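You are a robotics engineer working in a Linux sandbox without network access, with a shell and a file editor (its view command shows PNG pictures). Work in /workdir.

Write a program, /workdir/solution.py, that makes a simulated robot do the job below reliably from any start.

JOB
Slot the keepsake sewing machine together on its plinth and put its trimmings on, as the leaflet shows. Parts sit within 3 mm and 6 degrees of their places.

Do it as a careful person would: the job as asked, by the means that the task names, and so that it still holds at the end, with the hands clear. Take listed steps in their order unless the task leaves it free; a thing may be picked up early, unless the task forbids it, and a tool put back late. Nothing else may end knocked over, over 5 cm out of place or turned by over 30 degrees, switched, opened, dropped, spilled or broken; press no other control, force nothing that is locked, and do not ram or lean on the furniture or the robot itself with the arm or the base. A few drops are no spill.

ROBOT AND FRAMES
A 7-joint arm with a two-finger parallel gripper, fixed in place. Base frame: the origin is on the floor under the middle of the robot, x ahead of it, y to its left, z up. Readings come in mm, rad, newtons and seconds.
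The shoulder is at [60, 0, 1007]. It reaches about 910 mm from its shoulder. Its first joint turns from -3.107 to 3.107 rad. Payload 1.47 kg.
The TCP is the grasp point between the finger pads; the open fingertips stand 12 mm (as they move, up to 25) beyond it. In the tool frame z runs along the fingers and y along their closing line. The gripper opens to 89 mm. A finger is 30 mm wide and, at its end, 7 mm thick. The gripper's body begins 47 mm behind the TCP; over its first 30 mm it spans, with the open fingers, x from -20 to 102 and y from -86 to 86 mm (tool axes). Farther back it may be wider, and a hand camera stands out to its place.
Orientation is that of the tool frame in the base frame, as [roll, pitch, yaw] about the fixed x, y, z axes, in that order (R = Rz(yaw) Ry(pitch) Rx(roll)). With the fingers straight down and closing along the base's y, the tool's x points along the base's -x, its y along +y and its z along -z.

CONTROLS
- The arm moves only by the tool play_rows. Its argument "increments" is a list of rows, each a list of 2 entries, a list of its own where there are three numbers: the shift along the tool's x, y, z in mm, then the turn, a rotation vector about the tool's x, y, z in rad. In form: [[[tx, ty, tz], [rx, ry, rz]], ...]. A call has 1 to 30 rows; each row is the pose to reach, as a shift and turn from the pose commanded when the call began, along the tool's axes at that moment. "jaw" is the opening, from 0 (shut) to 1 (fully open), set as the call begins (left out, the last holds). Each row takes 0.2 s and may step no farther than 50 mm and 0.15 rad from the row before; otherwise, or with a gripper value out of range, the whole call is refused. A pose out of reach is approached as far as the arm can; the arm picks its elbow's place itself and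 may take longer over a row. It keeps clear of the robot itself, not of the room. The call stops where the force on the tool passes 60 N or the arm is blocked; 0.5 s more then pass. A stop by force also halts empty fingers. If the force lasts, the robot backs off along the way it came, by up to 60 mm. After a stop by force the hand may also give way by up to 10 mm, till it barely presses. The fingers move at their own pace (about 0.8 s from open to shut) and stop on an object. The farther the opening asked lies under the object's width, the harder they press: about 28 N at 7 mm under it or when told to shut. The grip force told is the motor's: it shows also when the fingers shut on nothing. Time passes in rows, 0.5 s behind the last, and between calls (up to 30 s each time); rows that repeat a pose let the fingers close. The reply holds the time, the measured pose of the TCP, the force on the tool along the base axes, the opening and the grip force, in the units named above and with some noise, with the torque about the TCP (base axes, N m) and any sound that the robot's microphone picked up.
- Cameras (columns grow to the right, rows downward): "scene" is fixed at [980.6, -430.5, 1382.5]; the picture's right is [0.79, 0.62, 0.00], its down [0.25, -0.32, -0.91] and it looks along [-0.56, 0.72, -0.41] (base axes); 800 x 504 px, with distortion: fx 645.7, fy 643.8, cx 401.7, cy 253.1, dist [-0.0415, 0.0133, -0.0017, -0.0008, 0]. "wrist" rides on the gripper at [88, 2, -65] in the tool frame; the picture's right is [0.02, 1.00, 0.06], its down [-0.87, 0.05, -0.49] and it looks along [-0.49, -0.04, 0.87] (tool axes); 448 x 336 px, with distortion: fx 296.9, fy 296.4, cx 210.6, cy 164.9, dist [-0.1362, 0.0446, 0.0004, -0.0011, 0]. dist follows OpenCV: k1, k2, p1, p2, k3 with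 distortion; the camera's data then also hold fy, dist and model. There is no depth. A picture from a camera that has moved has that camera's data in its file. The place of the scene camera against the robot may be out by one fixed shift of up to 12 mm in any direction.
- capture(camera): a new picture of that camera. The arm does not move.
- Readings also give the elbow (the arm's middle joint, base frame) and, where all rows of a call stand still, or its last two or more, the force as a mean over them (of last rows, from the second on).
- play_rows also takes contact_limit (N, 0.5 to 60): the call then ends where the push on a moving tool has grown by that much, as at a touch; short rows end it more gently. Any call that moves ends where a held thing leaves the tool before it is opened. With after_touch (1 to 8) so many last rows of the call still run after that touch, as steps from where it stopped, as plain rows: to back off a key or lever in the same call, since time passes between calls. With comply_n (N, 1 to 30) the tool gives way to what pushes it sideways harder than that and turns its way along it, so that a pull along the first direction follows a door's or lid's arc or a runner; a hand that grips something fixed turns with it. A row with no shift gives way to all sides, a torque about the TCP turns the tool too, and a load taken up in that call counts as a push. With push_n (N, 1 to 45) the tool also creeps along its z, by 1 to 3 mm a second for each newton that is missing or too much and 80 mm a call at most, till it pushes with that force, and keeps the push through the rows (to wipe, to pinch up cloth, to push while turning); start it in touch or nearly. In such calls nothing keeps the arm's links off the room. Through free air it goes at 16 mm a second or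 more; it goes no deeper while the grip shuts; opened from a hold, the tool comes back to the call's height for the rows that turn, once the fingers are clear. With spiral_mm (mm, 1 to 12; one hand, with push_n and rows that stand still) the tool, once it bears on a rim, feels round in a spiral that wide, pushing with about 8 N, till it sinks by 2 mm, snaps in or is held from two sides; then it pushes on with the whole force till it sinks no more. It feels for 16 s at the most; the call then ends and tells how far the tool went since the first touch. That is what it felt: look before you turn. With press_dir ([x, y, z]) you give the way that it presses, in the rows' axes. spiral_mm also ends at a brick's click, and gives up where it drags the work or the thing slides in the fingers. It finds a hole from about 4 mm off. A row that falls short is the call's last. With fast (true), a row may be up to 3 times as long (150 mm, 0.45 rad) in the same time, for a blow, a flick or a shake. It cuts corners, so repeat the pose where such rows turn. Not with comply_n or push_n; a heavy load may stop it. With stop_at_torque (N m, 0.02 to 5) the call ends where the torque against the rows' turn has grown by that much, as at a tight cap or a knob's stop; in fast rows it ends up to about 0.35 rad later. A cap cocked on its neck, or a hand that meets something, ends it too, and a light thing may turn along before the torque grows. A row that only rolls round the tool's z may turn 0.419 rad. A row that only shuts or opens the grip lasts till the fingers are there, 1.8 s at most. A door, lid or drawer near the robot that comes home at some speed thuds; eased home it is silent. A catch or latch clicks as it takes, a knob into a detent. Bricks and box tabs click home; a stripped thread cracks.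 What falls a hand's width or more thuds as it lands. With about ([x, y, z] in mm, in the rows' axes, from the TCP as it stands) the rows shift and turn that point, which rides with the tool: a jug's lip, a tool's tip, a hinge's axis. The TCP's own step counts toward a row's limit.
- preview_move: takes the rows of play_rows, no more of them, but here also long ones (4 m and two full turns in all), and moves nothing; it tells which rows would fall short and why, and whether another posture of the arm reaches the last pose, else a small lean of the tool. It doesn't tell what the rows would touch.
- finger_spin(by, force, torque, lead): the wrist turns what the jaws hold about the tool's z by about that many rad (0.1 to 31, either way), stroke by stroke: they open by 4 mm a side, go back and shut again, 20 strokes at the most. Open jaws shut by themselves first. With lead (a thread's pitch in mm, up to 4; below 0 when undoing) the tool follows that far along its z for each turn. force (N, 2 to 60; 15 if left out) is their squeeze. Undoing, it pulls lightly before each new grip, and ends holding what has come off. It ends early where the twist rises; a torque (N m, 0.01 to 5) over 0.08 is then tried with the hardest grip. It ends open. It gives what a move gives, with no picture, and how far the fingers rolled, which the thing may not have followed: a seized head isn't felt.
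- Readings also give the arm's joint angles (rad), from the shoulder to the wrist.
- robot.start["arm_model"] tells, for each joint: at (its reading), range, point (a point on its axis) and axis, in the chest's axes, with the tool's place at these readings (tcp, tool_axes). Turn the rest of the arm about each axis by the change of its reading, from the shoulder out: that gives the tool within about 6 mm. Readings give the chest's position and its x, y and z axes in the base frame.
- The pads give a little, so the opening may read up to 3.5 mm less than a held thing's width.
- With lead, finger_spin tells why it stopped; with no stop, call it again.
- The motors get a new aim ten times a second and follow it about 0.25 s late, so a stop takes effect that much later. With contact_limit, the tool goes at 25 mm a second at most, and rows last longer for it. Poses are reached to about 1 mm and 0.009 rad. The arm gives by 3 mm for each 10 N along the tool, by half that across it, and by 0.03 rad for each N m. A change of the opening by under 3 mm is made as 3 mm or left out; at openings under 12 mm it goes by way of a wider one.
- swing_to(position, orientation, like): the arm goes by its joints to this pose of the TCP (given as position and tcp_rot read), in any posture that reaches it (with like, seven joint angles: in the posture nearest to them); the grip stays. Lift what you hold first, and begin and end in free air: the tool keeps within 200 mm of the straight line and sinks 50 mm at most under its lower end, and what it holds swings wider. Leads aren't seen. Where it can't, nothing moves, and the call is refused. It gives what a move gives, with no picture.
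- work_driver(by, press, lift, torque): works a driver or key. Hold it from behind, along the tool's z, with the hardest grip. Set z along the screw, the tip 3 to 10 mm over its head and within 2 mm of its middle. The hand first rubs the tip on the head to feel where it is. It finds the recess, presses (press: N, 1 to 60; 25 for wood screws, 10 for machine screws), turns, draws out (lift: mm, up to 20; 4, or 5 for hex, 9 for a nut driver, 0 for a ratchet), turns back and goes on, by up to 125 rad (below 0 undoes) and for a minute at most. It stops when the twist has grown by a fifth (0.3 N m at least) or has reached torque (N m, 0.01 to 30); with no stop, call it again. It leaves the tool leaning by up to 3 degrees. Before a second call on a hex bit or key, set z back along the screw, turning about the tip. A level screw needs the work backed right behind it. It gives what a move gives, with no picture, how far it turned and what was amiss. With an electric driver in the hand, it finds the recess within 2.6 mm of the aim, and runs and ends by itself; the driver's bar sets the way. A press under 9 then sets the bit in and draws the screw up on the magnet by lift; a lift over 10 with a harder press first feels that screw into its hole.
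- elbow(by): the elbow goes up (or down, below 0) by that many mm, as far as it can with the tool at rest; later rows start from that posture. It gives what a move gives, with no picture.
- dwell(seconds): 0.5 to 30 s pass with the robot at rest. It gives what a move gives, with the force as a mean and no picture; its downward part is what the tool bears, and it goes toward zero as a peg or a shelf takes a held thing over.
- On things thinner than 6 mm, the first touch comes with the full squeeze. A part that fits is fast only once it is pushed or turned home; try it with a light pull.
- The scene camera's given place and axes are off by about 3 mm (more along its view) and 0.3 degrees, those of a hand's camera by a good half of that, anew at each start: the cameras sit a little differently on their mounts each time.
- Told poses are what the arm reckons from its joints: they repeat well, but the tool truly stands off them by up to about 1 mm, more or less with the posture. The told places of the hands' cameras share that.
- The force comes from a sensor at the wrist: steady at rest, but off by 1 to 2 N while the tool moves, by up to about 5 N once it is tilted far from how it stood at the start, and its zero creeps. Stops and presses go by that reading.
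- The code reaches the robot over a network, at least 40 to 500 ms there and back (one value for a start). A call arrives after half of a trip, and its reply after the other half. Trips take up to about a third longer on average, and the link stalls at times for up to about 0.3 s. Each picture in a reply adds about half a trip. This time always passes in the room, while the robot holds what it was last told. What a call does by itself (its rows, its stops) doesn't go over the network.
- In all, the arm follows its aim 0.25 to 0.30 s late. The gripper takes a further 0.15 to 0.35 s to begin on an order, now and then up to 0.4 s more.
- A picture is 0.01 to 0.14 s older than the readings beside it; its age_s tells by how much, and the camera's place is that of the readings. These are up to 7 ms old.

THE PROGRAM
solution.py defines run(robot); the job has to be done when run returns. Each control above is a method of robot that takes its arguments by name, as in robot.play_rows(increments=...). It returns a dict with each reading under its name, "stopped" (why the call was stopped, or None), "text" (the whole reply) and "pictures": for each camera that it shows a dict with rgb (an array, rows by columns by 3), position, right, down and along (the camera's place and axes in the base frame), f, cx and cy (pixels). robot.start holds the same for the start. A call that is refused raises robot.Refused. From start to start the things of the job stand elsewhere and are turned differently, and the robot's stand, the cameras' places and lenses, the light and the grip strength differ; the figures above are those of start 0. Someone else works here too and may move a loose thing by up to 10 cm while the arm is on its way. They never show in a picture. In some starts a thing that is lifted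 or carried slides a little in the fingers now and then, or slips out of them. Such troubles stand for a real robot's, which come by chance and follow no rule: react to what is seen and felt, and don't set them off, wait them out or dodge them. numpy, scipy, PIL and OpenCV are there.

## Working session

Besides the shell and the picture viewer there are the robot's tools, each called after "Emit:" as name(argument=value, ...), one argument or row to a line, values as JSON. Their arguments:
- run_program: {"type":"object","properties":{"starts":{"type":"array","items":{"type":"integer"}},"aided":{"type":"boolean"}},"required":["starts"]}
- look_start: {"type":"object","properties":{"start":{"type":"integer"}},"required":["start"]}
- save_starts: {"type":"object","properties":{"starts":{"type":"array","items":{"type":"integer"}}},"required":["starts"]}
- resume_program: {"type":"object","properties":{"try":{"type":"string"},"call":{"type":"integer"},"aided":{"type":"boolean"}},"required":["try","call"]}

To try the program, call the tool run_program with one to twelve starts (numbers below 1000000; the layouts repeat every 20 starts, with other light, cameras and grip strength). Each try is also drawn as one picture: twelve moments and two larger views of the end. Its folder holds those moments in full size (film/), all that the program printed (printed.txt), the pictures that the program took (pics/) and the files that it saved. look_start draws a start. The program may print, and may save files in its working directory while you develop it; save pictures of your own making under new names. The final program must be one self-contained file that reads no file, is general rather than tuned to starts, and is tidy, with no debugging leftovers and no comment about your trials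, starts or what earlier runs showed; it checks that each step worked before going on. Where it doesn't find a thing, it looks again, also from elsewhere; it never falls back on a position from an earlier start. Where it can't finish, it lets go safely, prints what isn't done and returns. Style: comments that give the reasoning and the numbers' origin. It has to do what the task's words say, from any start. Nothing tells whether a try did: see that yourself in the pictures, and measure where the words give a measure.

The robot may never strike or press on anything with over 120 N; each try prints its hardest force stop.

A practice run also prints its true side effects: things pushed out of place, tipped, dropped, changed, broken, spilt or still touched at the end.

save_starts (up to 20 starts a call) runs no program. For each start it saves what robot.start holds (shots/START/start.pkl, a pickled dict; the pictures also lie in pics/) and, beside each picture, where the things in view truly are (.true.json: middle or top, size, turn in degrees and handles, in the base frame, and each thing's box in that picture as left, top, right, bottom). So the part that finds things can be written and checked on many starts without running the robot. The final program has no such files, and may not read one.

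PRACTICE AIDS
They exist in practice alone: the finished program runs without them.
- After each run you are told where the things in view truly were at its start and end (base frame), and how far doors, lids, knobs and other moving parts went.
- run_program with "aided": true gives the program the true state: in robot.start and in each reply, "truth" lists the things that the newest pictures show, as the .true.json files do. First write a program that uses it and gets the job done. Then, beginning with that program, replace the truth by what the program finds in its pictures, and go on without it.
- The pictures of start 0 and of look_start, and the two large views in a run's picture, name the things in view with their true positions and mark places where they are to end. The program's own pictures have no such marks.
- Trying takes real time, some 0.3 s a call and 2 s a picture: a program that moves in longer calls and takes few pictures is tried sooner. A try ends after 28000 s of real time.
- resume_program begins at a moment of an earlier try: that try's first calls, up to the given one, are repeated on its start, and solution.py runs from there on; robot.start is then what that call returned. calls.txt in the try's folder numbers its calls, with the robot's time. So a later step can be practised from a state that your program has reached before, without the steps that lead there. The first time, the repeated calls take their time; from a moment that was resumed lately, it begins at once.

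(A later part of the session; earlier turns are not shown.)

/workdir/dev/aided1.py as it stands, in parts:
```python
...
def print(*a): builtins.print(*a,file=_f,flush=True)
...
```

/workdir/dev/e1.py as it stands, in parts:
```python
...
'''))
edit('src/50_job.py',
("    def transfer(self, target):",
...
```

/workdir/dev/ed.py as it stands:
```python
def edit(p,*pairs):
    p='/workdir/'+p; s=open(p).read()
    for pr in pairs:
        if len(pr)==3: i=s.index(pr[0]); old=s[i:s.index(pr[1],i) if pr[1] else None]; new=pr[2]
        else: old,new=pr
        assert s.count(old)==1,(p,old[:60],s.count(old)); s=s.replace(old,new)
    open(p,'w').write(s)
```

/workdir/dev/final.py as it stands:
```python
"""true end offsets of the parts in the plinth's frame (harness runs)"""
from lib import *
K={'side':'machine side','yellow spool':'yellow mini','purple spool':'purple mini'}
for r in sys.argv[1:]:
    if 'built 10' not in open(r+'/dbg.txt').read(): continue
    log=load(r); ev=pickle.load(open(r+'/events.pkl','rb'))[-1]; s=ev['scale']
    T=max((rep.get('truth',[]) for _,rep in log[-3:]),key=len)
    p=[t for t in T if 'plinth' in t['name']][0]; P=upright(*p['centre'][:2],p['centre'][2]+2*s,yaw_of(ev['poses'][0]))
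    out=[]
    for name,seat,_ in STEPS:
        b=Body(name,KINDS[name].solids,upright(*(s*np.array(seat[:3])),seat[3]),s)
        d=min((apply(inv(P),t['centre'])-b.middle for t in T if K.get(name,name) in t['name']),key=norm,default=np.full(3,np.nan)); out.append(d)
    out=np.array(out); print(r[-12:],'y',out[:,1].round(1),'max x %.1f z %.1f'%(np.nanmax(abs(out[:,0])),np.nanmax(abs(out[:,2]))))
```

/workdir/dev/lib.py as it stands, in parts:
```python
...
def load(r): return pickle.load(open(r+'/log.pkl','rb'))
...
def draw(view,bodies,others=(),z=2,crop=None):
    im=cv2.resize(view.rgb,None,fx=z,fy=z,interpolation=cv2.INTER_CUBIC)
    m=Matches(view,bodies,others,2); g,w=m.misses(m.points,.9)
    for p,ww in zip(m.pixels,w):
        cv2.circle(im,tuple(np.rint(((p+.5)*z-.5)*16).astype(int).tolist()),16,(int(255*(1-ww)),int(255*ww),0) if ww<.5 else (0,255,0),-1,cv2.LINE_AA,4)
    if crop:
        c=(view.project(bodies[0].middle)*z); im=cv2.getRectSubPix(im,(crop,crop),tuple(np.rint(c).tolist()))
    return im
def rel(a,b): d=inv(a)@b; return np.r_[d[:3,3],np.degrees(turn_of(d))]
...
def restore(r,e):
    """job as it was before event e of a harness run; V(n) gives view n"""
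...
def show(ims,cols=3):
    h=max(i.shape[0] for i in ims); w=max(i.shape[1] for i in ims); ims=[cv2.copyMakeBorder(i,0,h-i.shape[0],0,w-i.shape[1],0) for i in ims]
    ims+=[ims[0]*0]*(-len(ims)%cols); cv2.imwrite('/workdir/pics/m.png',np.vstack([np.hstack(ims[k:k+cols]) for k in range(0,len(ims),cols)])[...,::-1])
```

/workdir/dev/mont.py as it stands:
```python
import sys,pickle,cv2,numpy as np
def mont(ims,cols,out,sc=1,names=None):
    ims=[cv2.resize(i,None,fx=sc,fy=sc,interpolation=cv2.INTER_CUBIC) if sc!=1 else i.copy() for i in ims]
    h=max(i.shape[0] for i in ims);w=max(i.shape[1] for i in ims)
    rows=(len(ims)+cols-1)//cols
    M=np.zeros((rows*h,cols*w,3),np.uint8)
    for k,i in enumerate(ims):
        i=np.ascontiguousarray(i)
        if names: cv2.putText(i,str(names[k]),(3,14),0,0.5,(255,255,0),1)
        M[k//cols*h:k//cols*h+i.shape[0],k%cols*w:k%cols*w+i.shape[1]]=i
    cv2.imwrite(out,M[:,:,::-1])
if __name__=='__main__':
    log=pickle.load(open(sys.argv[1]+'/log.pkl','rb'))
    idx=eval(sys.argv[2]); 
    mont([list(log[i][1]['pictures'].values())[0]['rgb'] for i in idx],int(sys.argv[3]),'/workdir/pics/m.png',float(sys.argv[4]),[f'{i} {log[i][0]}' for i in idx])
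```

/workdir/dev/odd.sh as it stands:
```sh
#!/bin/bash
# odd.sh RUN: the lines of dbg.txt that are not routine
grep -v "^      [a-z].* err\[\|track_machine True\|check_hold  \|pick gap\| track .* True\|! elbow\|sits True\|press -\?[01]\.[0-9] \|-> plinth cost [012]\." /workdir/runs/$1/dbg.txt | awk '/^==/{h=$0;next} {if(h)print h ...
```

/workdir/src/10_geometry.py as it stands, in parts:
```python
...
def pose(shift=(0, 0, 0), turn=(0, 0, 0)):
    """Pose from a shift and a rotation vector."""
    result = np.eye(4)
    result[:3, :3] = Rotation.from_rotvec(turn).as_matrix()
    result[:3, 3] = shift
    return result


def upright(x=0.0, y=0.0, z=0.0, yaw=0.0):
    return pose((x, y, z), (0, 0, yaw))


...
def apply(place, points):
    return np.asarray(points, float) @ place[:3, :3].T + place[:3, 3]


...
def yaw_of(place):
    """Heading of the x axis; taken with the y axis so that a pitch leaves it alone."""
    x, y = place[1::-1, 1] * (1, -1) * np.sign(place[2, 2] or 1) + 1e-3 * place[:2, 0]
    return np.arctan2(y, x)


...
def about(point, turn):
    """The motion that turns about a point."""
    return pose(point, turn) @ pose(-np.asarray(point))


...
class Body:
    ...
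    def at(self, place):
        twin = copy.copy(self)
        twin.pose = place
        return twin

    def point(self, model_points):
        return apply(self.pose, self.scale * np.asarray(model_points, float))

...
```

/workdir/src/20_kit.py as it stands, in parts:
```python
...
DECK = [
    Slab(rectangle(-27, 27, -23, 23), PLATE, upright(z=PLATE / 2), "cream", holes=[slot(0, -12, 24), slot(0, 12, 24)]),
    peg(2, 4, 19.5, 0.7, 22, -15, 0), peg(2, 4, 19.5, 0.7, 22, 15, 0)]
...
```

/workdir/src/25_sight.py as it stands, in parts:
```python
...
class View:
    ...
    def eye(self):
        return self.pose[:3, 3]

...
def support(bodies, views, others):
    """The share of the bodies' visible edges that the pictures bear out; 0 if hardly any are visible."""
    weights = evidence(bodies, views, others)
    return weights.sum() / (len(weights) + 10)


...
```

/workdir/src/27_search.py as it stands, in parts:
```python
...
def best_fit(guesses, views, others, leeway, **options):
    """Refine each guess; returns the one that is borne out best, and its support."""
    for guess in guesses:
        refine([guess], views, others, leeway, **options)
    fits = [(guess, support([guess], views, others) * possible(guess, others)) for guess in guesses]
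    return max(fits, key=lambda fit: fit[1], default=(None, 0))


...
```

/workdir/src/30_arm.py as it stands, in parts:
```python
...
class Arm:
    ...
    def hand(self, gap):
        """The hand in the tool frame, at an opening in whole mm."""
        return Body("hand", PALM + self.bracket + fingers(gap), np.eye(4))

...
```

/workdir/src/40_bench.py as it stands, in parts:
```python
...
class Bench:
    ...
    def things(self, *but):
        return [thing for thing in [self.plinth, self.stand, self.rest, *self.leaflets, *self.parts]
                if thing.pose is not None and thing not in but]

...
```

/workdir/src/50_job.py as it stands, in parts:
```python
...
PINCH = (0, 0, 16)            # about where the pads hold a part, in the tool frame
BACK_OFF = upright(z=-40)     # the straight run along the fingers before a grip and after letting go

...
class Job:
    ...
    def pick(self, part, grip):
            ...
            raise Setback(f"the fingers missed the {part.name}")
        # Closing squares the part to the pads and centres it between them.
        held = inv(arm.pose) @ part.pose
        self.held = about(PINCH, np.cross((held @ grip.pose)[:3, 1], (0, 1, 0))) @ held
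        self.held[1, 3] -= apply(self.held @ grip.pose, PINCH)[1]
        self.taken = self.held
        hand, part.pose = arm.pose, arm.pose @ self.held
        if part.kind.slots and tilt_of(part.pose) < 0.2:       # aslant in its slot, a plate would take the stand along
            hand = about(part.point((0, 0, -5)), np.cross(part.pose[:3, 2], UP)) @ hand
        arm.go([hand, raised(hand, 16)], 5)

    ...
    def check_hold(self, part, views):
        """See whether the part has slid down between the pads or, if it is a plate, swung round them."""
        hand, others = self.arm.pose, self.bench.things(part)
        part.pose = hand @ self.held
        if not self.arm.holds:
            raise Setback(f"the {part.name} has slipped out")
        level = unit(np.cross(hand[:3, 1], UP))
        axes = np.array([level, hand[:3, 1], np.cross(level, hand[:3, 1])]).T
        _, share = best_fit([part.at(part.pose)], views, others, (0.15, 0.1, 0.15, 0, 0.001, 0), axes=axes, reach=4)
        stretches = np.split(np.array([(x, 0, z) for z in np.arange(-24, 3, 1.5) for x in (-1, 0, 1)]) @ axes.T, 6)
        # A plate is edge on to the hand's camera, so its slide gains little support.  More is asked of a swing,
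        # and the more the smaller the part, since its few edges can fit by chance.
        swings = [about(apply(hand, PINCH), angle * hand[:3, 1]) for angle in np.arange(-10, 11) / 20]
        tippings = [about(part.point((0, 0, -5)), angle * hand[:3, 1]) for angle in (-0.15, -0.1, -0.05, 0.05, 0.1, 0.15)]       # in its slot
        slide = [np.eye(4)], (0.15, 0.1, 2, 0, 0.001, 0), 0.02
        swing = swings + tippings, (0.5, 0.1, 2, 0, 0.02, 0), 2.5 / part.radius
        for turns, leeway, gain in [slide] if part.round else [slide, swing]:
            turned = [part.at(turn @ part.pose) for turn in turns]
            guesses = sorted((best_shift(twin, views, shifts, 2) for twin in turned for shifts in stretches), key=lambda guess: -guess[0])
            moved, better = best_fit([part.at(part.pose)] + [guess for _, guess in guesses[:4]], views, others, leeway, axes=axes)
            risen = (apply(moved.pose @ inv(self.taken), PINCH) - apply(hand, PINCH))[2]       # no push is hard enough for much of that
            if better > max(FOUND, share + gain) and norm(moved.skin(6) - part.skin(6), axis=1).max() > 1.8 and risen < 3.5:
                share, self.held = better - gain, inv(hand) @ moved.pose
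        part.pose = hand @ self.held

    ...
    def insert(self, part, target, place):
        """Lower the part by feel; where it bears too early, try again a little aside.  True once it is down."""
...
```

Emit:
run_program(
  starts=[144,121,132,133,134,135,138,145],
  aided=true,
)

```text
start 144: the program ran to its end; ended at 602 s after 339 calls; force stops 0; side effects: none; picture: runs/034_start144/film.png
truly, at the start (base frame, mm): slotted plinth middle [397.0, 411.0, 745.0], turned 135.0 degrees; machine side middle [177.0, 572.0, 783.0], turned -7.0 degrees; machine side middle [171.0, 525.0, 783.0], turned -7.0 degrees; pink head plate middle [118.0, 482.0, 755.0], turned 173.0 degrees; hand wheel middle [198.0, 472.0, 758.0], turned 173.0 degrees; heart sign middle [153.0, 428.0, 756.0], turned 173.0 degrees; spool deck middle [393.0, 199.0, 742.0], turned -39.0 degrees; yellow miniature spool middle [416.0, 290.0, 742.0], turned -35.0 degrees; purple miniature spool middle [248.0, 282.0, 742.0], turned -45.0 degrees; pink pincushion middle [292.0, 339.0, 744.0], turned -157.0 degrees; silver thimble middle [326.0, 284.0, 742.0], turned 57.0 degrees; grey parts stand middle [161.0, 500.0, 739.0], turned -7.0 degrees; small cream petal ring middle [-15.0, 545.0, 740.0], turned 35.0 degrees; leaf spray middle [66.0, 648.0, 738.0], turned -34.0 degrees; keepsake leaflet middle [483.0, 555.0, 865.0], turned -34.0 degrees
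truly, at the end (base frame, mm): slotted plinth middle [399.0, 412.0, 745.0], turned 135.0 degrees; machine side middle [393.0, 415.0, 783.0], turned 135.0 degrees; machine side middle [378.0, 399.0, 783.0], turned 135.0 degrees; pink head plate middle [420.0, 372.0, 821.0], turned 45.0 degrees; hand wheel middle [346.0, 447.0, 814.0], turned -135.0 degrees; heart sign middle [422.0, 434.0, 756.0], turned -45.0 degrees; spool deck middle [376.0, 417.0, 834.0], turned -45.0 degrees; yellow miniature spool middle [386.0, 407.0, 838.0], turned 7.0 degrees; purple miniature spool middle [366.0, 427.0, 838.0], turned -22.0 degrees; pink pincushion middle [457.0, 391.0, 759.0], turned 12.0 degrees; silver thimble middle [378.0, 469.0, 757.0], turned 144.0 degrees; grey parts stand middle [161.0, 501.0, 739.0], turned -7.0 degrees; small cream petal ring middle [-15.0, 545.0, 740.0], turned 35.0 degrees; leaf spray middle [66.0, 648.0, 738.0], turned -34.0 degrees; keepsake leaflet middle [483.0, 555.0, 865.0], turned -34.0 degrees

start 121: the program ran to its end; ended at 618 s after 348 calls; force stops 0; side effects: none; picture: runs/034_start121/film.png
truly, at the start (base frame, mm): slotted plinth middle [426.0, 371.0, 748.0], turned -42.0 degrees; machine side middle [314.0, 526.0, 786.0], turned -34.0 degrees; machine side middle [287.0, 487.0, 786.0], turned -34.0 degrees; pink head plate middle [286.0, 426.0, 758.0], turned 146.0 degrees; hand wheel middle [218.0, 472.0, 761.0], turned 146.0 degrees; heart sign middle [224.0, 406.0, 759.0], turned 146.0 degrees; spool deck middle [656.0, 235.0, 757.0], turned -26.0 degrees; yellow miniature spool middle [404.0, 229.0, 745.0], turned -107.0 degrees; purple miniature spool middle [421.0, 477.0, 745.0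], turned -79.0 degrees; pink pincushion middle [519.0, 183.0, 747.0], turned -90.0 degrees; silver thimble middle [563.0, 234.0, 744.0], turned -11.0 degrees; grey parts stand middle [266.0, 468.0, 742.0], turned -34.0 degrees; keepsake leaflet middle [592.0, 490.0, 888.0], turned -43.0 degrees; small cream petal ring middle [124.0, 536.0, 742.0], turned 26.0 degrees; leaf spray middle [219.0, 626.0, 740.0], turned -43.0 degrees; large red petal ring middle [62.0, 594.0, 742.0], turned -20.0 degrees
truly, at the end (base frame, mm): slotted plinth middle [424.0, 371.0, 748.0], turned -41.0 degrees; machine side middle [431.0, 369.0, 786.0], turned -41.0 degrees; machine side middle [446.0, 386.0, 786.0], turned -41.0 degrees; pink head plate middle [400.0, 410.0, 825.0], turned -131.0 degrees; hand wheel middle [482.0, 340.0, 819.0], turned -131.0 degrees; heart sign middle [403.0, 347.0, 759.0], turned 139.0 degrees; spool deck middle [449.0, 368.0, 839.0], turned 139.0 degrees; yellow miniature spool middle [438.0, 378.0, 843.0], turned -156.0 degrees; purple miniature spool middle [460.0, 359.0, 843.0], turned -134.0 degrees; pink pincushion middle [363.0, 388.0, 762.0], turned -109.0 degrees; silver thimble middle [450.0, 314.0, 760.0], turned 70.0 degrees; grey parts stand middle [266.0, 468.0, 742.0], turned -34.0 degrees; keepsake leaflet middle [592.0, 490.0, 888.0], turned -43.0 degrees; small cream petal ring middle [124.0, 536.0, 742.0], turned 26.0 degrees; leaf spray middle [219.0, 626.0, 740.0], turned -43.0 degrees; large red petal ring middle [62.0, 594.0, 742.0], turned -20.0 degrees

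start 132: the program ran to its end; ended at 612 s after 357 calls; force stops 0; side effects: none; picture: runs/034_start132/film.png
truly, at the start (base frame, mm): slotted plinth middle [325.0, 321.0, 750.0], turned 24.0 degrees; machine side middle [169.0, 528.0, 789.0], turned -32.0 degrees; machine side middle [144.0, 488.0, 789.0], turned -32.0 degrees; pink head plate middle [76.0, 472.0, 761.0], turned 148.0 degrees; hand wheel middle [145.0, 428.0, 764.0], turned 148.0 degrees; heart sign middle [84.0, 407.0, 761.0], turned 148.0 degrees; spool deck middle [539.0, 217.0, 754.0], turned -61.0 degrees; yellow miniature spool middle [400.0, 421.0, 748.0], turned 178.0 degrees; purple miniature spool middle [316.0, 491.0, 748.0], turned 66.0 degrees; pink pincushion middle [388.0, 210.0, 750.0], turned -100.0 degrees; silver thimble middle [504.0, 304.0, 747.0], turned -177.0 degrees; keepsake leaflet middle [435.0, 535.0, 891.0], turned -37.0 degrees; grey parts stand middle [124.0, 470.0, 745.0], turned -32.0 degrees; grey rest middle [479.0, 247.0, 743.0], turned -30.0 degrees
truly, at the end (base frame, mm): slotted plinth middle [323.0, 320.0, 750.0], turned 24.0 degrees; machine side middle [328.0, 325.0, 789.0], turned 24.0 degrees; machine side middle [319.0, 345.0, 789.0], turned 24.0 degrees; pink head plate middle [278.0, 315.0, 827.0], turned 114.0 degrees; hand wheel middle [375.0, 358.0, 820.0], turned 114.0 degrees; heart sign middle [335.0, 291.0, 761.0], turned -156.0 degrees; spool deck middle [336.0, 341.0, 840.0], turned 24.0 degrees; yellow miniature spool middle [323.0, 335.0, 844.0], turned 174.0 degrees; purple miniature spool middle [348.0, 346.0, 844.0], turned 68.0 degrees; pink pincushion middle [282.0, 274.0, 765.0], turned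 -106.0 degrees; silver thimble middle [385.0, 319.0, 762.0], turned -73.0 degrees; keepsake leaflet middle [435.0, 535.0, 891.0], turned -37.0 degrees; grey parts stand middle [124.0, 470.0, 745.0], turned -33.0 degrees; grey rest middle [479.0, 247.0, 743.0], turned -30.0 degrees

start 133: the program ran to its end; ended at 646 s after 389 calls; force stops 0; side effects: none; picture: runs/034_start133/film.png
truly, at the start (base frame, mm): slotted plinth middle [411.0, 223.0, 763.0], turned 42.0 degrees; machine side middle [243.0, 475.0, 803.0], turned -42.0 degrees; machine side middle [210.0, 438.0, 803.0], turned -42.0 degrees; pink head plate middle [138.0, 433.0, 774.0], turned 138.0 degrees; hand wheel middle [201.0, 376.0, 777.0], turned 138.0 degrees; heart sign middle [135.0, 366.0, 775.0], turned 138.0 degrees; spool deck middle [543.0, 151.0, 761.0], turned 5.0 degrees; yellow miniature spool middle [451.0, 117.0, 761.0], turned 56.0 degrees; purple miniature spool middle [458.0, 63.0, 761.0], turned -42.0 degrees; pink pincushion middle [311.0, 384.0, 763.0], turned 146.0 degrees; silver thimble middle [398.0, 355.0, 760.0], turned -27.0 degrees; grey parts stand middle [187.0, 422.0, 758.0], turned -42.0 degrees; keepsake leaflet middle [492.0, 477.0, 885.0], turned -41.0 degrees; small cream petal ring middle [31.0, 489.0, 758.0], turned 29.0 degrees; leaf spray middle [121.0, 584.0, 755.0], turned -40.0 degrees
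truly, at the end (base frame, mm): slotted plinth middle [411.0, 223.0, 763.0], turned 42.0 degrees; machine side middle [415.0, 229.0, 803.0], turned 42.0 degrees; machine side middle [399.0, 247.0, 803.0], turned 42.0 degrees; pink head plate middle [368.0, 203.0, 843.0], turned 132.0 degrees; hand wheel middle [451.0, 277.0, 836.0], turned 132.0 degrees; heart sign middle [434.0, 199.0, 775.0], turned -138.0 degrees; spool deck middle [418.0, 248.0, 857.0], turned 42.0 degrees; yellow miniature spool middle [407.0, 237.0, 861.0], turned 12.0 degrees; purple miniature spool middle [429.0, 258.0, 861.0], turned -73.0 degrees; pink pincushion middle [386.0, 163.0, 778.0], turned 148.0 degrees; silver thimble middle [473.0, 242.0, 776.0], turned 73.0 degrees; grey parts stand middle [187.0, 422.0, 758.0], turned -42.0 degrees; keepsake leaflet middle [492.0, 477.0, 885.0], turned -41.0 degrees; small cream petal ring middle [31.0, 489.0, 758.0], turned 29.0 degrees; leaf spray middle [121.0, 584.0, 755.0], turned -40.0 degrees
Looking again: the thimble is not where it was.

start 134: the program ran to its end; ended at 536 s after 344 calls; force stops 0; side effects: none; picture: runs/034_start134/film.png
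truly, at the start (base frame, mm): slotted plinth middle [491.0, 361.0, 758.0], turned -93.0 degrees; machine side middle [317.0, 558.0, 798.0], turned -31.0 degrees; machine side middle [292.0, 517.0, 798.0], turned -31.0 degrees; pink head plate middle [223.0, 498.0, 769.0], turned 149.0 degrees; hand wheel middle [295.0, 455.0, 772.0], turned 149.0 degrees; heart sign middle [233.0, 432.0, 769.0], turned 149.0 degrees; spool deck middle [619.0, 326.0, 763.0], turned 73.0 degrees; yellow miniature spool middle [367.0, 306.0, 755.0], turned 75.0 degrees; purple miniature spool middle [540.0, 177.0, 755.0], turned 18.0 degrees; pink pincushion middle [372.0, 449.0, 758.0], turned -125.0 degrees; silver thimble middle [578.0, 243.0, 755.0], turned -146.0 degrees; grey parts stand middle [272.0, 497.0, 752.0], turned -31.0 degrees; small cream petal ring middle [80.0, 550.0, 753.0], turned 35.0 degrees; leaf spray middle [160.0, 653.0, 751.0], turned -34.0 degrees; keepsake leaflet middle [549.0, 573.0, 897.0], turned -34.0 degrees; large red petal ring middle [9.0, 598.0, 754.0], turned -11.0 degrees
truly, at the end (base frame, mm): slotted plinth middle [490.0, 361.0, 758.0], turned -93.0 degrees; machine side middle [492.0, 354.0, 798.0], turned -92.0 degrees; machine side middle [515.0, 353.0, 798.0], turned -92.0 degrees; pink head plate middle [505.0, 405.0, 837.0], turned 178.0 degrees; hand wheel middle [501.0, 296.0, 830.0], turned 178.0 degrees; heart sign middle [457.0, 363.0, 769.0], turned -93.0 degrees; spool deck middle [503.0, 339.0, 850.0], turned 88.0 degrees; yellow miniature spool middle [503.0, 353.0, 854.0], turned 35.0 degrees; purple miniature spool middle [502.0, 325.0, 854.0], turned -13.0 degrees; pink pincushion middle [465.0, 421.0, 773.0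], turned -126.0 degrees; silver thimble middle [460.0, 305.0, 770.0], turned -67.0 degrees; grey parts stand middle [272.0, 497.0, 752.0], turned -31.0 degrees; small cream petal ring middle [80.0, 550.0, 753.0], turned 35.0 degrees; leaf spray middle [160.0, 653.0, 751.0], turned -34.0 degrees; keepsake leaflet middle [549.0, 573.0, 897.0], turned -34.0 degrees; large red petal ring middle [9.0, 598.0, 754.0], turned -11.0 degrees

start 135: the program ran to its end; ended at 1033 s after 520 calls; force stops 0; side effects: none; picture: runs/034_start135/film.png
truly, at the start (base frame, mm): slotted plinth middle [281.0, 342.0, 752.0], turned -128.0 degrees; machine side middle [129.0, 558.0, 790.0], turned -42.0 degrees; machine side middle [97.0, 523.0, 790.0], turned -42.0 degrees; pink head plate middle [88.0, 464.0, 763.0], turned 138.0 degrees; hand wheel middle [28.0, 519.0, 765.0], turned -42.0 degrees; heart sign middle [25.0, 454.0, 763.0], turned 138.0 degrees; spool deck middle [510.0, 208.0, 749.0], turned 86.0 degrees; yellow miniature spool middle [447.0, 172.0, 749.0], turned -78.0 degrees; purple miniature spool middle [356.0, 177.0, 749.0], turned 113.0 degrees; pink pincushion middle [369.0, 218.0, 752.0], turned -116.0 degrees; silver thimble middle [395.0, 153.0, 749.0], turned -95.0 degrees; grey rest middle [463.0, 321.0, 747.0], turned -70.0 degrees; keepsake leaflet middle [419.0, 529.0, 876.0], turned -39.0 degrees; grey parts stand middle [74.0, 508.0, 747.0], turned -42.0 degrees
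truly, at the end (base frame, mm): slotted plinth middle [283.0, 342.0, 752.0], turned -127.0 degrees; machine side middle [281.0, 336.0, 790.0], turned -127.0 degrees; machine side middle [298.0, 322.0, 790.0], turned -128.0 degrees; pink head plate middle [320.0, 368.0, 829.0], turned 142.0 degrees; hand wheel middle [255.0, 284.0, 822.0], turned -38.0 degrees; heart sign middle [258.0, 361.0, 763.0], turned -127.0 degrees; spool deck middle [281.0, 318.0, 842.0], turned 52.0 degrees; yellow miniature spool middle [290.0, 330.0, 846.0], turned -130.0 degrees; purple miniature spool middle [273.0, 307.0, 846.0], turned -168.0 degrees; pink pincushion middle [296.0, 403.0, 767.0], turned -172.0 degrees; silver thimble middle [228.0, 313.0, 764.0], turned -9.0 degrees; grey rest middle [463.0, 321.0, 747.0], turned -70.0 degrees; keepsake leaflet middle [419.0, 529.0, 876.0], turned -39.0 degrees; grey parts stand middle [74.0, 508.0, 747.0], turned -42.0 degrees
Looking again: stopped in row 14: the held thing left the tool; the commanded pose is now the measured one.
Looking again: stopped in row 9: the held thing left the tool; the commanded pose is now the measured one.
Looking again: the thimble is not where it was.

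start 138: the program ran to its end; ended at 1026 s after 577 calls; force stops 0; side effects: none; picture: runs/034_start138/film.png
truly, at the start (base frame, mm): slotted plinth middle [262.0, 580.0, 762.0], turned -126.0 degrees; machine side middle [131.0, 726.0, 801.0], turned -29.0 degrees; machine side middle [108.0, 684.0, 801.0], turned -29.0 degrees; pink head plate middle [40.0, 664.0, 773.0], turned 151.0 degrees; hand wheel middle [112.0, 623.0, 776.0], turned 151.0 degrees; heart sign middle [51.0, 598.0, 773.0], turned 151.0 degrees; spool deck middle [409.0, 381.0, 759.0], turned -35.0 degrees; yellow miniature spool middle [309.0, 482.0, 759.0], turned -9.0 degrees; purple miniature spool middle [430.0, 469.0, 759.0], turned 152.0 degrees; pink pincushion middle [340.0, 398.0, 761.0], turned 159.0 degrees; silver thimble middle [425.0, 573.0, 759.0], turned -93.0 degrees; keepsake leaflet middle [395.0, 726.0, 894.0], turned -30.0 degrees; grey rest middle [511.0, 495.0, 757.0], turned -51.0 degrees; grey parts stand middle [88.0, 664.0, 756.0], turned -29.0 degrees
truly, at the end (base frame, mm): slotted plinth middle [263.0, 582.0, 762.0], turned -125.0 degrees; machine side middle [261.0, 575.0, 801.0], turned -125.0 degrees; machine side middle [279.0, 562.0, 801.0], turned -125.0 degrees; pink head plate middle [300.0, 610.0, 840.0], turned 145.0 degrees; hand wheel middle [237.0, 521.0, 833.0], turned 145.0 degrees; heart sign middle [237.0, 601.0, 773.0], turned 55.0 degrees; spool deck middle [262.0, 556.0, 854.0], turned 55.0 degrees; yellow miniature spool middle [270.0, 568.0, 857.0], turned -17.0 degrees; purple miniature spool middle [253.0, 545.0, 857.0], turned 110.0 degrees; pink pincushion middle [275.0, 644.0, 777.0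], turned 152.0 degrees; silver thimble middle [208.0, 550.0, 774.0], turned -165.0 degrees; keepsake leaflet middle [395.0, 726.0, 894.0], turned -30.0 degrees; grey rest middle [511.0, 495.0, 757.0], turned -51.0 degrees; grey parts stand middle [88.0, 664.0, 756.0], turned -30.0 degrees

start 145: the program ran to its end; ended at 761 s after 385 calls; force stops 0; side effects: none; picture: runs/034_start145/film.png
truly, at the start (base frame, mm): slotted plinth middle [554.0, 260.0, 762.0], turned -103.0 degrees; machine side middle [482.0, 458.0, 799.0], turned -43.0 degrees; machine side middle [450.0, 424.0, 799.0], turned -43.0 degrees; pink head plate middle [382.0, 421.0, 772.0], turned 137.0 degrees; hand wheel middle [440.0, 366.0, 775.0], turned 137.0 degrees; heart sign middle [378.0, 357.0, 772.0], turned 137.0 degrees; spool deck middle [618.0, 9.0, 759.0], turned 43.0 degrees; yellow miniature spool middle [690.0, 271.0, 759.0], turned 173.0 degrees; purple miniature spool middle [543.0, 98.0, 759.0], turned 22.0 degrees; pink pincushion middle [585.0, 76.0, 761.0], turned -36.0 degrees; silver thimble middle [668.0, 137.0, 758.0], turned -168.0 degrees; grey parts stand middle [427.0, 410.0, 756.0], turned -43.0 degrees; keepsake leaflet middle [738.0, 379.0, 889.0], turned -56.0 degrees; small cream petal ring middle [289.0, 524.0, 756.0], turned 15.0 degrees; leaf spray middle [400.0, 593.0, 754.0], turned -54.0 degrees
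truly, at the end (base frame, mm): slotted plinth middle [555.0, 260.0, 762.0], turned -102.0 degrees; machine side middle [556.0, 253.0, 799.0], turned -102.0 degrees; machine side middle [578.0, 249.0, 799.0], turned -102.0 degrees; pink head plate middle [577.0, 299.0, 837.0], turned 168.0 degrees; hand wheel middle [555.0, 196.0, 831.0], turned 168.0 degrees; heart sign middle [524.0, 266.0, 772.0], turned -102.0 degrees; spool deck middle [564.0, 237.0, 850.0], turned 78.0 degrees; yellow miniature spool middle [567.0, 251.0, 854.0], turned 171.0 degrees; purple miniature spool middle [561.0, 223.0, 854.0], turned 23.0 degrees; pink pincushion middle [541.0, 320.0, 776.0], turned 50.0 degrees; silver thimble middle [518.0, 210.0, 773.0], turned 128.0 degrees; grey parts stand middle [427.0, 410.0, 756.0], turned -43.0 degrees; keepsake leaflet middle [738.0, 379.0, 889.0], turned -56.0 degrees; small cream petal ring middle [289.0, 524.0, 756.0], turned 15.0 degrees; leaf spray middle [400.0, 593.0, 754.0], turned -54.0 degrees
Looking again: the pincushion is not where it was.
```

```bash
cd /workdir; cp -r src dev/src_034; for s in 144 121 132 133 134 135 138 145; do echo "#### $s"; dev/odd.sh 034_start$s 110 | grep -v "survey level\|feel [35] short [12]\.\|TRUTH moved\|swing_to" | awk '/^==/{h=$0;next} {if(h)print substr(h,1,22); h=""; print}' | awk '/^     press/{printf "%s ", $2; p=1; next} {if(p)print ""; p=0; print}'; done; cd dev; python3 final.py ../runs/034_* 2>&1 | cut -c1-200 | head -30
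```

```text
#### 144
== thimble t=382 real=
  [e69 p75] check_hold SLID [0.27, 0.33] [ 0.7 -0.  -2.2  0. ] err[-0.3  0.4  0.9] t0/0
2.2 
== heart sign t=497 re
END t=602 real=911 built 10
#### 121
== heart sign t=508 re
END t=618 real=898 built 10
#### 132
== heart sign t=473 re
  [e94 p97] sits False 0.2 [ 0.2  0.3  0.2  0.3 -0.2 -0.2] err[-0.7 -0.  -0.6] t0/0
  [e110 p100] sits False 0.43 [ 1.4  0.5  0.2 -3.6 -2.9 -0. ] err[-1.1 -0.5 -0. ] t0/0
END t=612 real=860 built 10
#### 133
== side t=77 real=182 
  [e4 p17] check_hold SLID [0.34, 0.44] [ 2.  -0.1  6.6  2.2] err[-0.6 -0.6 -0.3] t2/2
== yellow spool t=291 
-2.3 
== thimble t=356 real=
  [e66 p71] track thimble False 0.17 err[ 0.4 -0.3 -0.7] t0/0
  SETBACK the thimble is not where it was
  [e67 p78] take_stock lost: (33s)
  [e74 p81] identify thimble [438. 400. 765.] 0.48 [0.1, 0.48, 0.48, 0.22] err[-0.7 -0.3 -0.1] t1/0
  [e73 p81] hunt thimble err[-0.7 -0.3 -0.7] t0/0 (17s)
== heart sign t=552 re
END t=646 real=927 built 10
#### 134
== side t=67 real=149 
  [e4 p17] check_hold SLID [0.33, 0.33] [ 1.  -0.3 -2.8  0. ] err[ 0.6 -0.2  2.6] t0/0
3.0 
== pincushion t=396 re
  [e80 p85] sits False 0.47 [  -1.7    0.1    1.9    1.7   -0.9 -172.3] err[ 2.3 -0.6  0.5] t0/0
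== heart sign t=440 re
END t=536 real=789 built 10
#### 135
== side t=83 real=179 
9.1 10.1 11.2 
== side t=179 real=306
     ! play_rows [] stopped in row 14: the held thing left the tool; the commanded pose is now the measured on
  SETBACK stopped in row 14: the held thing left the tool; the commanded pose is now the measured one
  [e19 p36] take_stock lost: side (33s)
  [e32 p39] identify side [279. 337. 754.] 0.54 [0.12, 0.54, 0.54, 0.1] err[ 0.6 -0.2  0.2] t41/41 (40s)
  [e31 p39] hunt side err[ 0.6 -0.2  0.2] t41/41 (54s)
  [e33 p39] transfer side -> plinth cost 3.3 w32 open42 lean 0.09 room 4.0
  [e36 p43] check_hold SLID [0.4, 0.46] [ 0.3 -0.3  2.4  1.8] err[ 0.5 -0.1 -0.1] t2/2
== purple spool t=520 
     ! play_rows [] stopped in row 9: the held thing left the tool; the commanded pose is now the measured one
  SETBACK stopped in row 9: the held thing left the tool; the commanded pose is now the measured one
  [e81 p88] take_stock lost: purple spool (39s)
  [e89 p91] identify purple spool [297. 266. 754.] 0.53 [0.03, 0.52, 0.53, 0.51] err[ 0.6  0.3 -2.3] t83/90
  [e88 p91] hunt purple spool err[ 0.6  0.3 -1.4] t90/90 (14s)
  [e90 p91] transfer purple spool -> plinth cost 4.2 w17 open27 lean 1.10 room 0.1 (19s)
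     feel 3 short 7.4 [0.2, -0.2, 0.9]
== thimble t=677 real=
  SETBACK the thimble is not where it was
  [e102 p108] take_stock lost: (37s)
  [e109 p111] identify thimble [465. 222. 754.] 0.48 [0.01, 0.11, 0.11, 0.07] err[ 0.5 -0.7 -1.2] t1/0 (11s)
  [e108 p111] hunt thimble err[ 0.5 -0.7 -1.1] t0/0 (25s)
== heart sign t=898 re
7.7 7.4 8.2 
END t=1032 real=1331 built 10
#### 138
== side t=90 real=181 
  [e8 p21] sits False 0.38 [ 1.6 -2.9  1.1 -1.2 -2.2  0.2] err[ 1.1  0.4 -0.6] t0/0
== side t=168 real=255
  [e12 p23] transfer side -> plinth cost 3.3 w33 open43 lean 0.63 room 4.0 (10s)
== spool deck t=329 re
5.0 4.9 5.1 4.8 4.9 5.1 5.1 5.2 5.1 4.6 5.0 4.7 4.8 4.9 4.8 5.1 4.9 4.8 4.7 5.1 4.8 
  [e89 p100] identify spool deck [268. 428. 764.] 0.72 [0.04, 0.72, 0.72, 0.75] err[0.3 0.  0.2] t0/0
  [e88 p100] hunt spool deck err[ 0.3  0.  -0.4] t0/0 (13s)
2.6 
== heart sign t=900 re
8.2 
END t=1026 real=1396 built 10
#### 145
== pincushion t=502 re
  [e75 p79] track pincushion False 0.01 err[-46.   87.3  -1.3] t0/0
  SETBACK the pincushion is not where it was
  [e76 p86] take_stock lost: (41s)
  [e82 p89] identify pincushion [631. -13. 763.] 0.67 [0.0, 0.67, 0.67, 0.2] err[0.4 0.2 1.5] t1/0
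  [e81 p89] hunt pincushion err[0.4 0.2 1.5] t1/0 (20s)
2.0 
== heart sign t=647 re
END t=761 real=989 built 10
034_start121 y [0.8 1.1 0.6 0.7 0.5 1.  0.8 0.4 0.1 0.7] max x 0.7 z 1.1
034_start132 y [-0.1  0.7  0.5  0.4  0.7  0.5  0.4  0.4  1.   0.7] max x 1.5 z 0.8
034_start133 y [ 0.4 -0.2  0.1 -0.2  0.2 -0.6  0.3  0.3 -0.5  0.1] max x 1.1 z 0.9
034_start134 y [ 0.2  0.4 -0.5  0.4  0.4 -0.2  0.1 -0.4 -0.6 -0.2] max x 0.8 z 0.8
034_start135 y [-0.4  0.2  0.4 -0.2 -0.2 -0.3  0.2  0.3 -0.4  0.6] max x 1.3 z 0.8
034_start138 y [-0.4  0.5  0.6  0.6  0.8  0.4 -0.2  0.5  0.9  0.5] max x 0.7 z 0.8
034_start144 y [-0.3  0.2  0.5 -0.6 -0.4 -0.4 -0.5  0.5  0.2 -0. ] max x 1.0 z 0.7
034_start145 y [0.5 0.6 0.4 0.2 0.5 0.5 0.4 0.3 0.1 0.2] max x 0.5 z 0.9
```

```bash
cd /workdir && sed -n '/== side t=90/,/e48 /p' runs/034_start138/dbg.txt | cut -c1-140; sed -n '/e88 /,/== yellow/p' runs/034_start138/dbg.txt | cut -c1-140
```

```text
== side t=90 real=181 [ 1.3  0.5  0.5  1.4 -0.3  1.2 -2.2]
  [e1 p13] transfer side -> plinth cost 0.0 w4 open14 lean 0.00 room 4.0
  [e3 p15] track side True 0.51 err[-0.5 -0.3 -0.5] t0/0
  [e2 p15] pick gap 4.1 (17s)
  [e4 p17] check_hold  [0.42, 0.42] [-0.1 -0.2 -0.7  0.1] err[-0.3 -0.  -1.1] t0/0
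  [e5 p17] track_machine True 0.79 [-0.1 -0.4 -0.  -0.1] err[-0.5  0.2 -0.6] t0/0
  [e6 p19] check_hold  [0.42, 0.42] [-0.1  0.2 -0.7 -0.2] err[-0.  -0.1 -0.3] t0/0
  [e7 p19] track_machine True 0.77 [0.2 0.2 0.  0. ] err[-0.3  0.4 -0.5] t0/0
     press -0.0 (0.1, [0, 0, 1])
  [e9 p21] track_machine True 0.74 [-1.2 -0.4  0.1  0.1] err[-0.5 -0.1 -0.5] t0/0
  [e8 p21] sits False 0.38 [ 1.6 -2.9  1.1 -1.2 -2.2  0.2] err[ 1.1  0.4 -0.6] t0/0
  [e11 p23] track_machine True 0.74 [0.  0.1 0.1 0.1] err[-0.5  0.1 -0.4] t0/0
  [e10 p23] sits True 0.48 [ 0.   0.3  0.2  0.2  0.3 -0.1] err[-0.   0.1 -0.5] t0/0
== side t=168 real=255 [ 1.   0.5  0.3  1.6 -0.3  1.  -2.3]
  [e12 p23] transfer side -> plinth cost 3.3 w33 open43 lean 0.63 room 4.0 (10s)
     ! elbow ['out of reach, approached as far as the arm can: row 1'] None z=862
  [e14 p25] track side True 0.48 err[ 0.3 -0.1 -0.6] t0/0
  [e13 p25] pick gap 32.6 (25s)
     ! swing_to [] None z=1064
  [e15 p27] check_hold  [0.45, 0.45] [ 0.4 -0.1  0.4  0. ] err[ 0.  -0.2 -0.5] t0/0
  [e16 p27] track_machine True 0.36 [ 0.4 -0.4  0.2 -0. ] err[-0.  -0.3 -0.2] t0/0
  [e17 p29] check_hold  [0.42, 0.42] [ 0.1 -0.  -0.  -0. ] err[-0.5 -0.3 -1. ] t0/0
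  [e18 p29] track_machine True 0.4 [-0.2 -0.2 -0.2  0. ] err[-0.4 -0.5 -0.4] t0/0
     press 0.1 (0.0, [-1, 1, 2])
  [e20 p31] track_machine True 0.53 [ 0.2  0.3 -0.1  0.2] err[ 0.5 -0.  -0.6] t0/0
  [e19 p31] sits True 0.32 [-0.1 -0.3  0.4  0.1  0.3  0.1] err[ 0.2  0.4 -0.7] t0/0
== head plate t=240 real=346 [ 1.5  0.8  0.1  1.3 -0.6  1.5  2.3]
  [e21 p31] transfer head plate -> plinth cost 0.6 w4 open14 lean 0.00 room 4.0
  [e23 p33] track head plate True 0.63 err[-1. -0. -1.] t0/0
  [e22 p33] pick gap 4.1 (17s)
  [e24 p35] check_hold  [0.51, 0.52] [ 0.4 -0.  -0.4  0.1] err[-0.7 -0.2 -0.7] t0/0
  [e25 p35] track_machine True 0.59 [-0.4  0.2  0.1  0.1] err[ 0.1  0.2 -0.5] t0/0
  [e26 p37] check_hold  [0.44, 0.44] [ 0.4 -0.  -0.1  2. ] err[-0.1  0.6 -1.1] t0/0
  [e27 p37] track_machine True 0.61 [ 0.1  0.2 -0.1 -0. ] err[ 0.3  0.4 -0.6] t0/0
     press 0.2 (0.1, [-1, 0, 0])
  [e29 p39] track_machine True 0.58 [-0.2 -0.2 -0.   0. ] err[-0.9  0.2 -0.6] t0/0
  [e28 p39] sits True 0.51 [ 0.2 -0.1  0.3  0.  -0.2  0.1] err[-0.5  0.6 -0.8] t0/0
== hand wheel t=285 real=414 [ 1.1  0.7  0.2  1.2 -0.2  1.3  1.9]
  [e30 p39] transfer hand wheel -> plinth cost 0.6 w4 open14 lean 0.00 room 4.0
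  [e32 p41] track hand wheel True 0.56 err[-0.8  0.2 -1.4] t0/0
  [e31 p41] pick gap 4.1 (17s)
  [e33 p43] check_hold  [0.42, 0.43] [ 0.2  0.  -0.5  3. ] err[-0.8  0.1 -1.6] t0/0
  [e34 p43] track_machine True 0.61 [-0.2 -0.1  0.1  0. ] err[-1.1  0.1 -0.5] t0/0
  [e35 p45] check_hold  [0.4, 0.4] [-0.1 -0.1 -0.  -0.2] err[-0.6  0.3 -1.3] t0/0
  [e36 p45] track_machine True 0.63 [ 0.1  0.2 -0.1 -0. ] err[-1.   0.3 -0.6] t0/0
     press -0.2 (-0.2, [0, 0, 1])
  [e38 p47] track_machine True 0.58 [0.2 0.2 0.  0.1] err[-0.8  0.5 -0.6] t0/0
  [e37 p47] sits True 0.47 [ 0.4 -0.4  0.7 -0.6 -0.  -0.1] err[-0.8  0.2 -0.5] t0/0
== spool deck t=329 real=481 [ 1.   0.3  0.2  1.8 -0.1  1.   1.9]
  [e39 p47] transfer spool deck -> plinth cost 0.0 w33 open43 lean 0.00 room 4.0
  [e41 p49] track spool deck True 0.66 err[-0.1 -0.3 -0.4] t0/0
  [e40 p49] pick gap 32.0 (16s)
     ! elbow ['out of reach, approached as far as the arm can: row 1'] None z=904
  [e42 p51] check_hold  [0.15, 0.17] [-1.3  0.2 -1.2  4.4] err[-0.   0.4 -1.7] t0/0
  [e43 p51] track_machine True 0.62 [ 0.2 -0.2  0.3  0.1] err[-0.6  0.3 -0.3] t0/0
  [e44 p53] check_hold  [0.21, 0.21] [ 0.8  0.1 -1.   0.1] err[ 0.4  0.4 -1.7] t0/0
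  [e45 p53] track_machine True 0.6 [ 0.2  0.  -0.  -0. ] err[-0.4  0.3 -0.3] t0/0
     press 5.0 (5.3, [-1, 0, 1]) (5.1, [-1, 0, 1])
  [e46 p55] check_hold  [0.22, 0.22] [-2.7  0.1  2.3 -9.8] err[-0.3  0.1 -1.7] t0/0
  [e47 p55] track_machine True 0.6 [-0.1 -0.1  0.1 -0.1] err[-0.4  0.2 -0.3] t0/0
     press 4.9 (4.8, [-1, 0, 0]) (4.9, [0, 0, 0])
  [e48 p57] check_hold  [0.17, 0.2] [ -1.5   0.1   2.7 -12.4] err[ 0.3 -0.4 -1. ] t0/0
  [e88 p100] hunt spool deck err[ 0.3  0.  -0.4] t0/0 (13s)
  [e90 p100] transfer spool deck -> plinth cost 0.0 w33 open43 lean 0.00 room 4.0
  [e92 p102] track spool deck True 0.66 err[ 0.4  0.1 -0.8] t0/0
  [e91 p102] pick gap 32.0 (16s)
  [e93 p104] check_hold  [0.46, 0.46] [-0.4 -0.  -0.   0.1] err[-0.  -0.4 -1.4] t0/0
  [e94 p104] track_machine True 0.64 [-0.3 -0.2  0.2  0. ] err[-0.6 -0.5 -0.1] t0/0
  [e95 p106] check_hold  [0.5, 0.51] [-0.3 -0.1  0.1  0.2] err[ 0.5  0.5 -1.2] t0/0
  [e96 p106] track_machine True 0.6 [ 0.1  0.2 -0.1  0. ] err[-0.5 -0.3 -0.2] t0/0
     press 2.6 (2.7, [0, 0, 0]) (2.6, [0, -1, 1])
  [e97 p108] check_hold  [0.5, 0.5] [-0.   0.1  0.2  0.2] err[-0.   0.1 -1.1] t0/0
  [e98 p108] track_machine True 0.61 [ 0.   0.1 -0.3 -0.1] err[-0.5 -0.2 -0.5] t0/0
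     press -0.5 (-0.5, [0, 0, 1])
  [e100 p110] track_machine True 0.57 [ 0.1 -0.1  0.2  0.1] err[-0.5 -0.3 -0.3] t0/0
  [e99 p110] sits True 0.57 [-0.1  0.  -0.2 -0.1  0.2  0. ] err[ 0.4 -0.3 -1.1] t0/0
== yellow spool t=699 real=1007 [ 0.8  0.5  0.5  1.6 -0.3  1.1 -1.1]
```

```bash
cd /workdir/dev && cat > t138.py <<'E'
from lib import *
ims=[]
for e in (42,44,95):
    job,b,V,ev,log=restore('034_start138',e)
    part=b.parts[ev['args'][0]]; views=[V(n) for n in ev['args'][1]]
    part.pose=b.arm.pose@job.held
    print(np.degrees(yaw_of(part.pose)),np.degrees(yaw_of(b.plinth.pose)),[(t['name'],t['yaw'],t['tilt']) for t in views[0].rep['truth'] if 'deck' in t['name'] or 'plinth' in t['name']])
    f,s=best_fit([part.at(part.pose)],views,b.things(part),(1,1,1,0.02,0.02,0.1),reach=10); print(s,rel(part.pose,f.pose))
    ims+=[draw(views[0],[part],b.things(part),2,450)]
show(ims,3)
E
python3 t138.py
```

```text
54.90286337888451 -125.15776267259045 [('slotted plinth', -125.0, 0), ('spool deck', 68.0, 0)]
0.4577430164739372 [ 0.25 -0.29  0.03  0.24 -1.12 13.82]
54.901664944871115 -125.09727213348918 [('slotted plinth', -125.0, 0), ('spool deck', 68.0, 0)]
0.4586985350727581 [ 0.22 -0.25  0.12  0.36 -0.74 13.79]
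54.90080910811838 -125.0900223803699 [('slotted plinth', -125.0, 0), ('spool deck', 55.0, 0)]
0.5072531046304543 [-0.18 -0.19  0.06  0.24  0.31 -0.09]
```

View /workdir/pics/m.png

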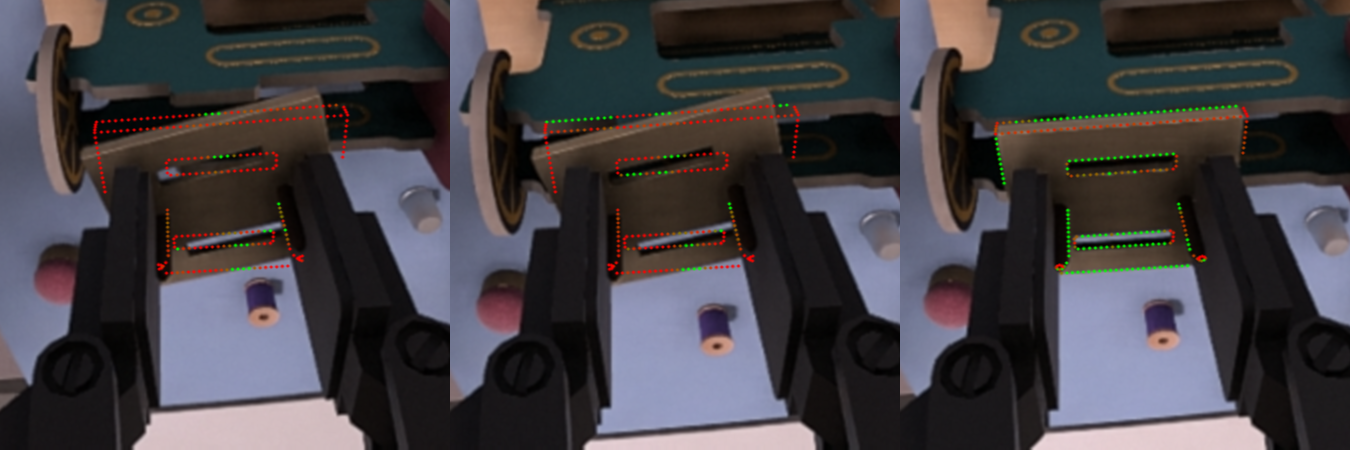

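```bash
cd /workdir && python3 - <<'E'
import sys; sys.path.insert(0,'/workdir/dev')
from ed import edit
edit('src/50_job.py',("        # A plate is edge on to the hand's camera, so its slide","        for turns, leeway, gain in","""        swings = [about(apply(hand, PINCH), angle * hand[:3, 1]) for angle in np.arange(-10, 11) / 20]
        if part.solids is DECK:       # its two pins do not keep it square to the pads
            swings += [about(part.middle, angle * part.pose[:3, 2]) for angle in np.arange(-7, 8) / 20]
        else:                         # it may have tipped in its slot as the fingers came in
            swings += [about(part.point(FOOT), angle * hand[:3, 1]) for angle in np.arange(-3, 4) / 20]
        # A plate is edge on to the hand's camera, so its slide gains little support.  More is asked of a swing,
        # and the more the smaller the part, since its few edges can fit by chance.
        slide = [np.eye(4)], (0.15, 0.1, 2, 0, 0.001, 0), 0.02
        swing = swings, (0.5, 0.1, 2, 0, 0.02, 0.02 * (part.solids is DECK)), 2.5 / part.radius
"""),("about(part.point((0, 0, -5)), np.cross","about(part.point(FOOT), np.cross"),
("BACK_OFF = upright(z=-40) ","FOOT = (0, 0, -5)             # about where a slot holds a plate, in the plate's frame\nBACK_OFF = upright(z=-40) "))
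E
sed -n '/def check_hold/,/def take_aim/p' src/50_job.py; cd dev; cat > holds.py <<'E'
from lib import *
import lib,functools
lib.load=functools.lru_cache(1)(lib.load)
idx=eval(sys.argv[1])
for r in sys.argv[2:]:
    r=os.path.basename(r); evs=pickle.load(open('/workdir/runs/'+r+'/events.pkl','rb')); n=0
    for e,ev in enumerate(evs):
        if ev['tag']=='pick': taken=None; n=0
        if ev['tag']=='check_hold' and ev['args'][0] in idx and (n:=n+1)<3:
            job,b,V,_,log=restore(r,e); taken=job.held if taken is None else taken; job.taken=taken; b.arm.asked_gap=0
            part=b.parts[ev['args'][0]]; h=job.held; t=time.time(); job.check_hold(part,[V(k) for k in ev['args'][1]])
            old=evs[e+1]['held']
            if not np.allclose(old,job.held,atol=1e-2): print(r,e,part.name,'old',rel(h,old).round(1),'new',rel(h,job.held).round(1),'%.1fs'%(time.time()-t),flush=True)
E
(timeout 560 python3 holds.py [4] ../runs/034_* ../runs/033_*[0-4] & timeout 560 python3 holds.py [4] ../runs/032_* ../runs/033_*[5-9]; wait)
```

```text
    def check_hold(self, part, views):
        """See whether the part has slid down between the pads or, if it is a plate, swung round them."""
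        hand, others = self.arm.pose, self.bench.things(part)
        part.pose = hand @ self.held
        if not self.arm.holds:
            raise Setback(f"the {part.name} has slipped out")
        level = unit(np.cross(hand[:3, 1], UP))
        axes = np.array([level, hand[:3, 1], np.cross(level, hand[:3, 1])]).T
        _, share = best_fit([part.at(part.pose)], views, others, (0.15, 0.1, 0.15, 0, 0.001, 0), axes=axes, reach=4)
        stretches = np.split(np.array([(x, 0, z) for z in np.arange(-24, 3, 1.5) for x in (-1, 0, 1)]) @ axes.T, 6)
        swings = [about(apply(hand, PINCH), angle * hand[:3, 1]) for angle in np.arange(-10, 11) / 20]
        if part.solids is DECK:       # its two pins do not keep it square to the pads
            swings += [about(part.middle, angle * part.pose[:3, 2]) for angle in np.arange(-7, 8) / 20]
        else:                         # it may have tipped in its slot as the fingers came in
            swings += [about(part.point(FOOT), angle * hand[:3, 1]) for angle in np.arange(-3, 4) / 20]
        # A plate is edge on to the hand's camera, so its slide gains little support.  More is asked of a swing,
        # and the more the smaller the part, since its few edges can fit by chance.
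        slide = [np.eye(4)], (0.15, 0.1, 2, 0, 0.001, 0), 0.02
        swing = swings, (0.5, 0.1, 2, 0, 0.02, 0.02 * (part.solids is DECK)), 2.5 / part.radius
        for turns, leeway, gain in [slide] if part.round else [slide, swing]:
            turned = [part.at(turn @ part.pose) for turn in turns]
            guesses = sorted((best_shift(twin, views, shifts, 2) for twin in turned for shifts in stretches), key=lambda guess: -guess[0])
            moved, better = best_fit([part.at(part.pose)] + [guess for _, guess in guesses[:4]], views, others, leeway, axes=axes)
            risen = (apply(moved.pose @ inv(self.taken), PINCH) - apply(hand, PINCH))[2]       # no push is hard enough for much of that
            if better > max(FOUND, share + gain) and norm(moved.skin(6) - part.skin(6), axis=1).max() > 1.8 and risen < 3.5:
                share, self.held = better - gain, inv(hand) @ moved.pose
        part.pose = hand @ self.held

    def take_aim(self, part, base):
034_start138 42 spool deck old [-0.  0.  0.  0.  0.  0.] new [ 0.1 -1.3 -1.1 -0.5  0.1 12.8] 1.6s
034_start138 44 spool deck old [-0.  0.  0.  0.  0.  0.] new [ 0.1 -0.2  0.2  0.4 -0.1 13.5] 1.6s
```

```bash
cd /workdir/dev; (timeout 570 python3 holds.py [0,1,2,3,9] ../runs/032_*1[23]? & timeout 570 python3 holds.py [0,1,2,3,9] ../runs/032_*14? ../runs/026_*11[458]; wait)
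```

```text
032_start146 13 side old [ -0.1  -9.8   1.8 -15.2   0.    0. ] new [ 0.1  0.4 -1.  -7.6  0.   0. ] 1.3s
032_start122 519 side old [ 0.2  0.4 -5.7 -3.5 -0.  -0. ] new [ 0.1  0.5 -5.8 -3.7 -0.  -0. ] 1.1s
```

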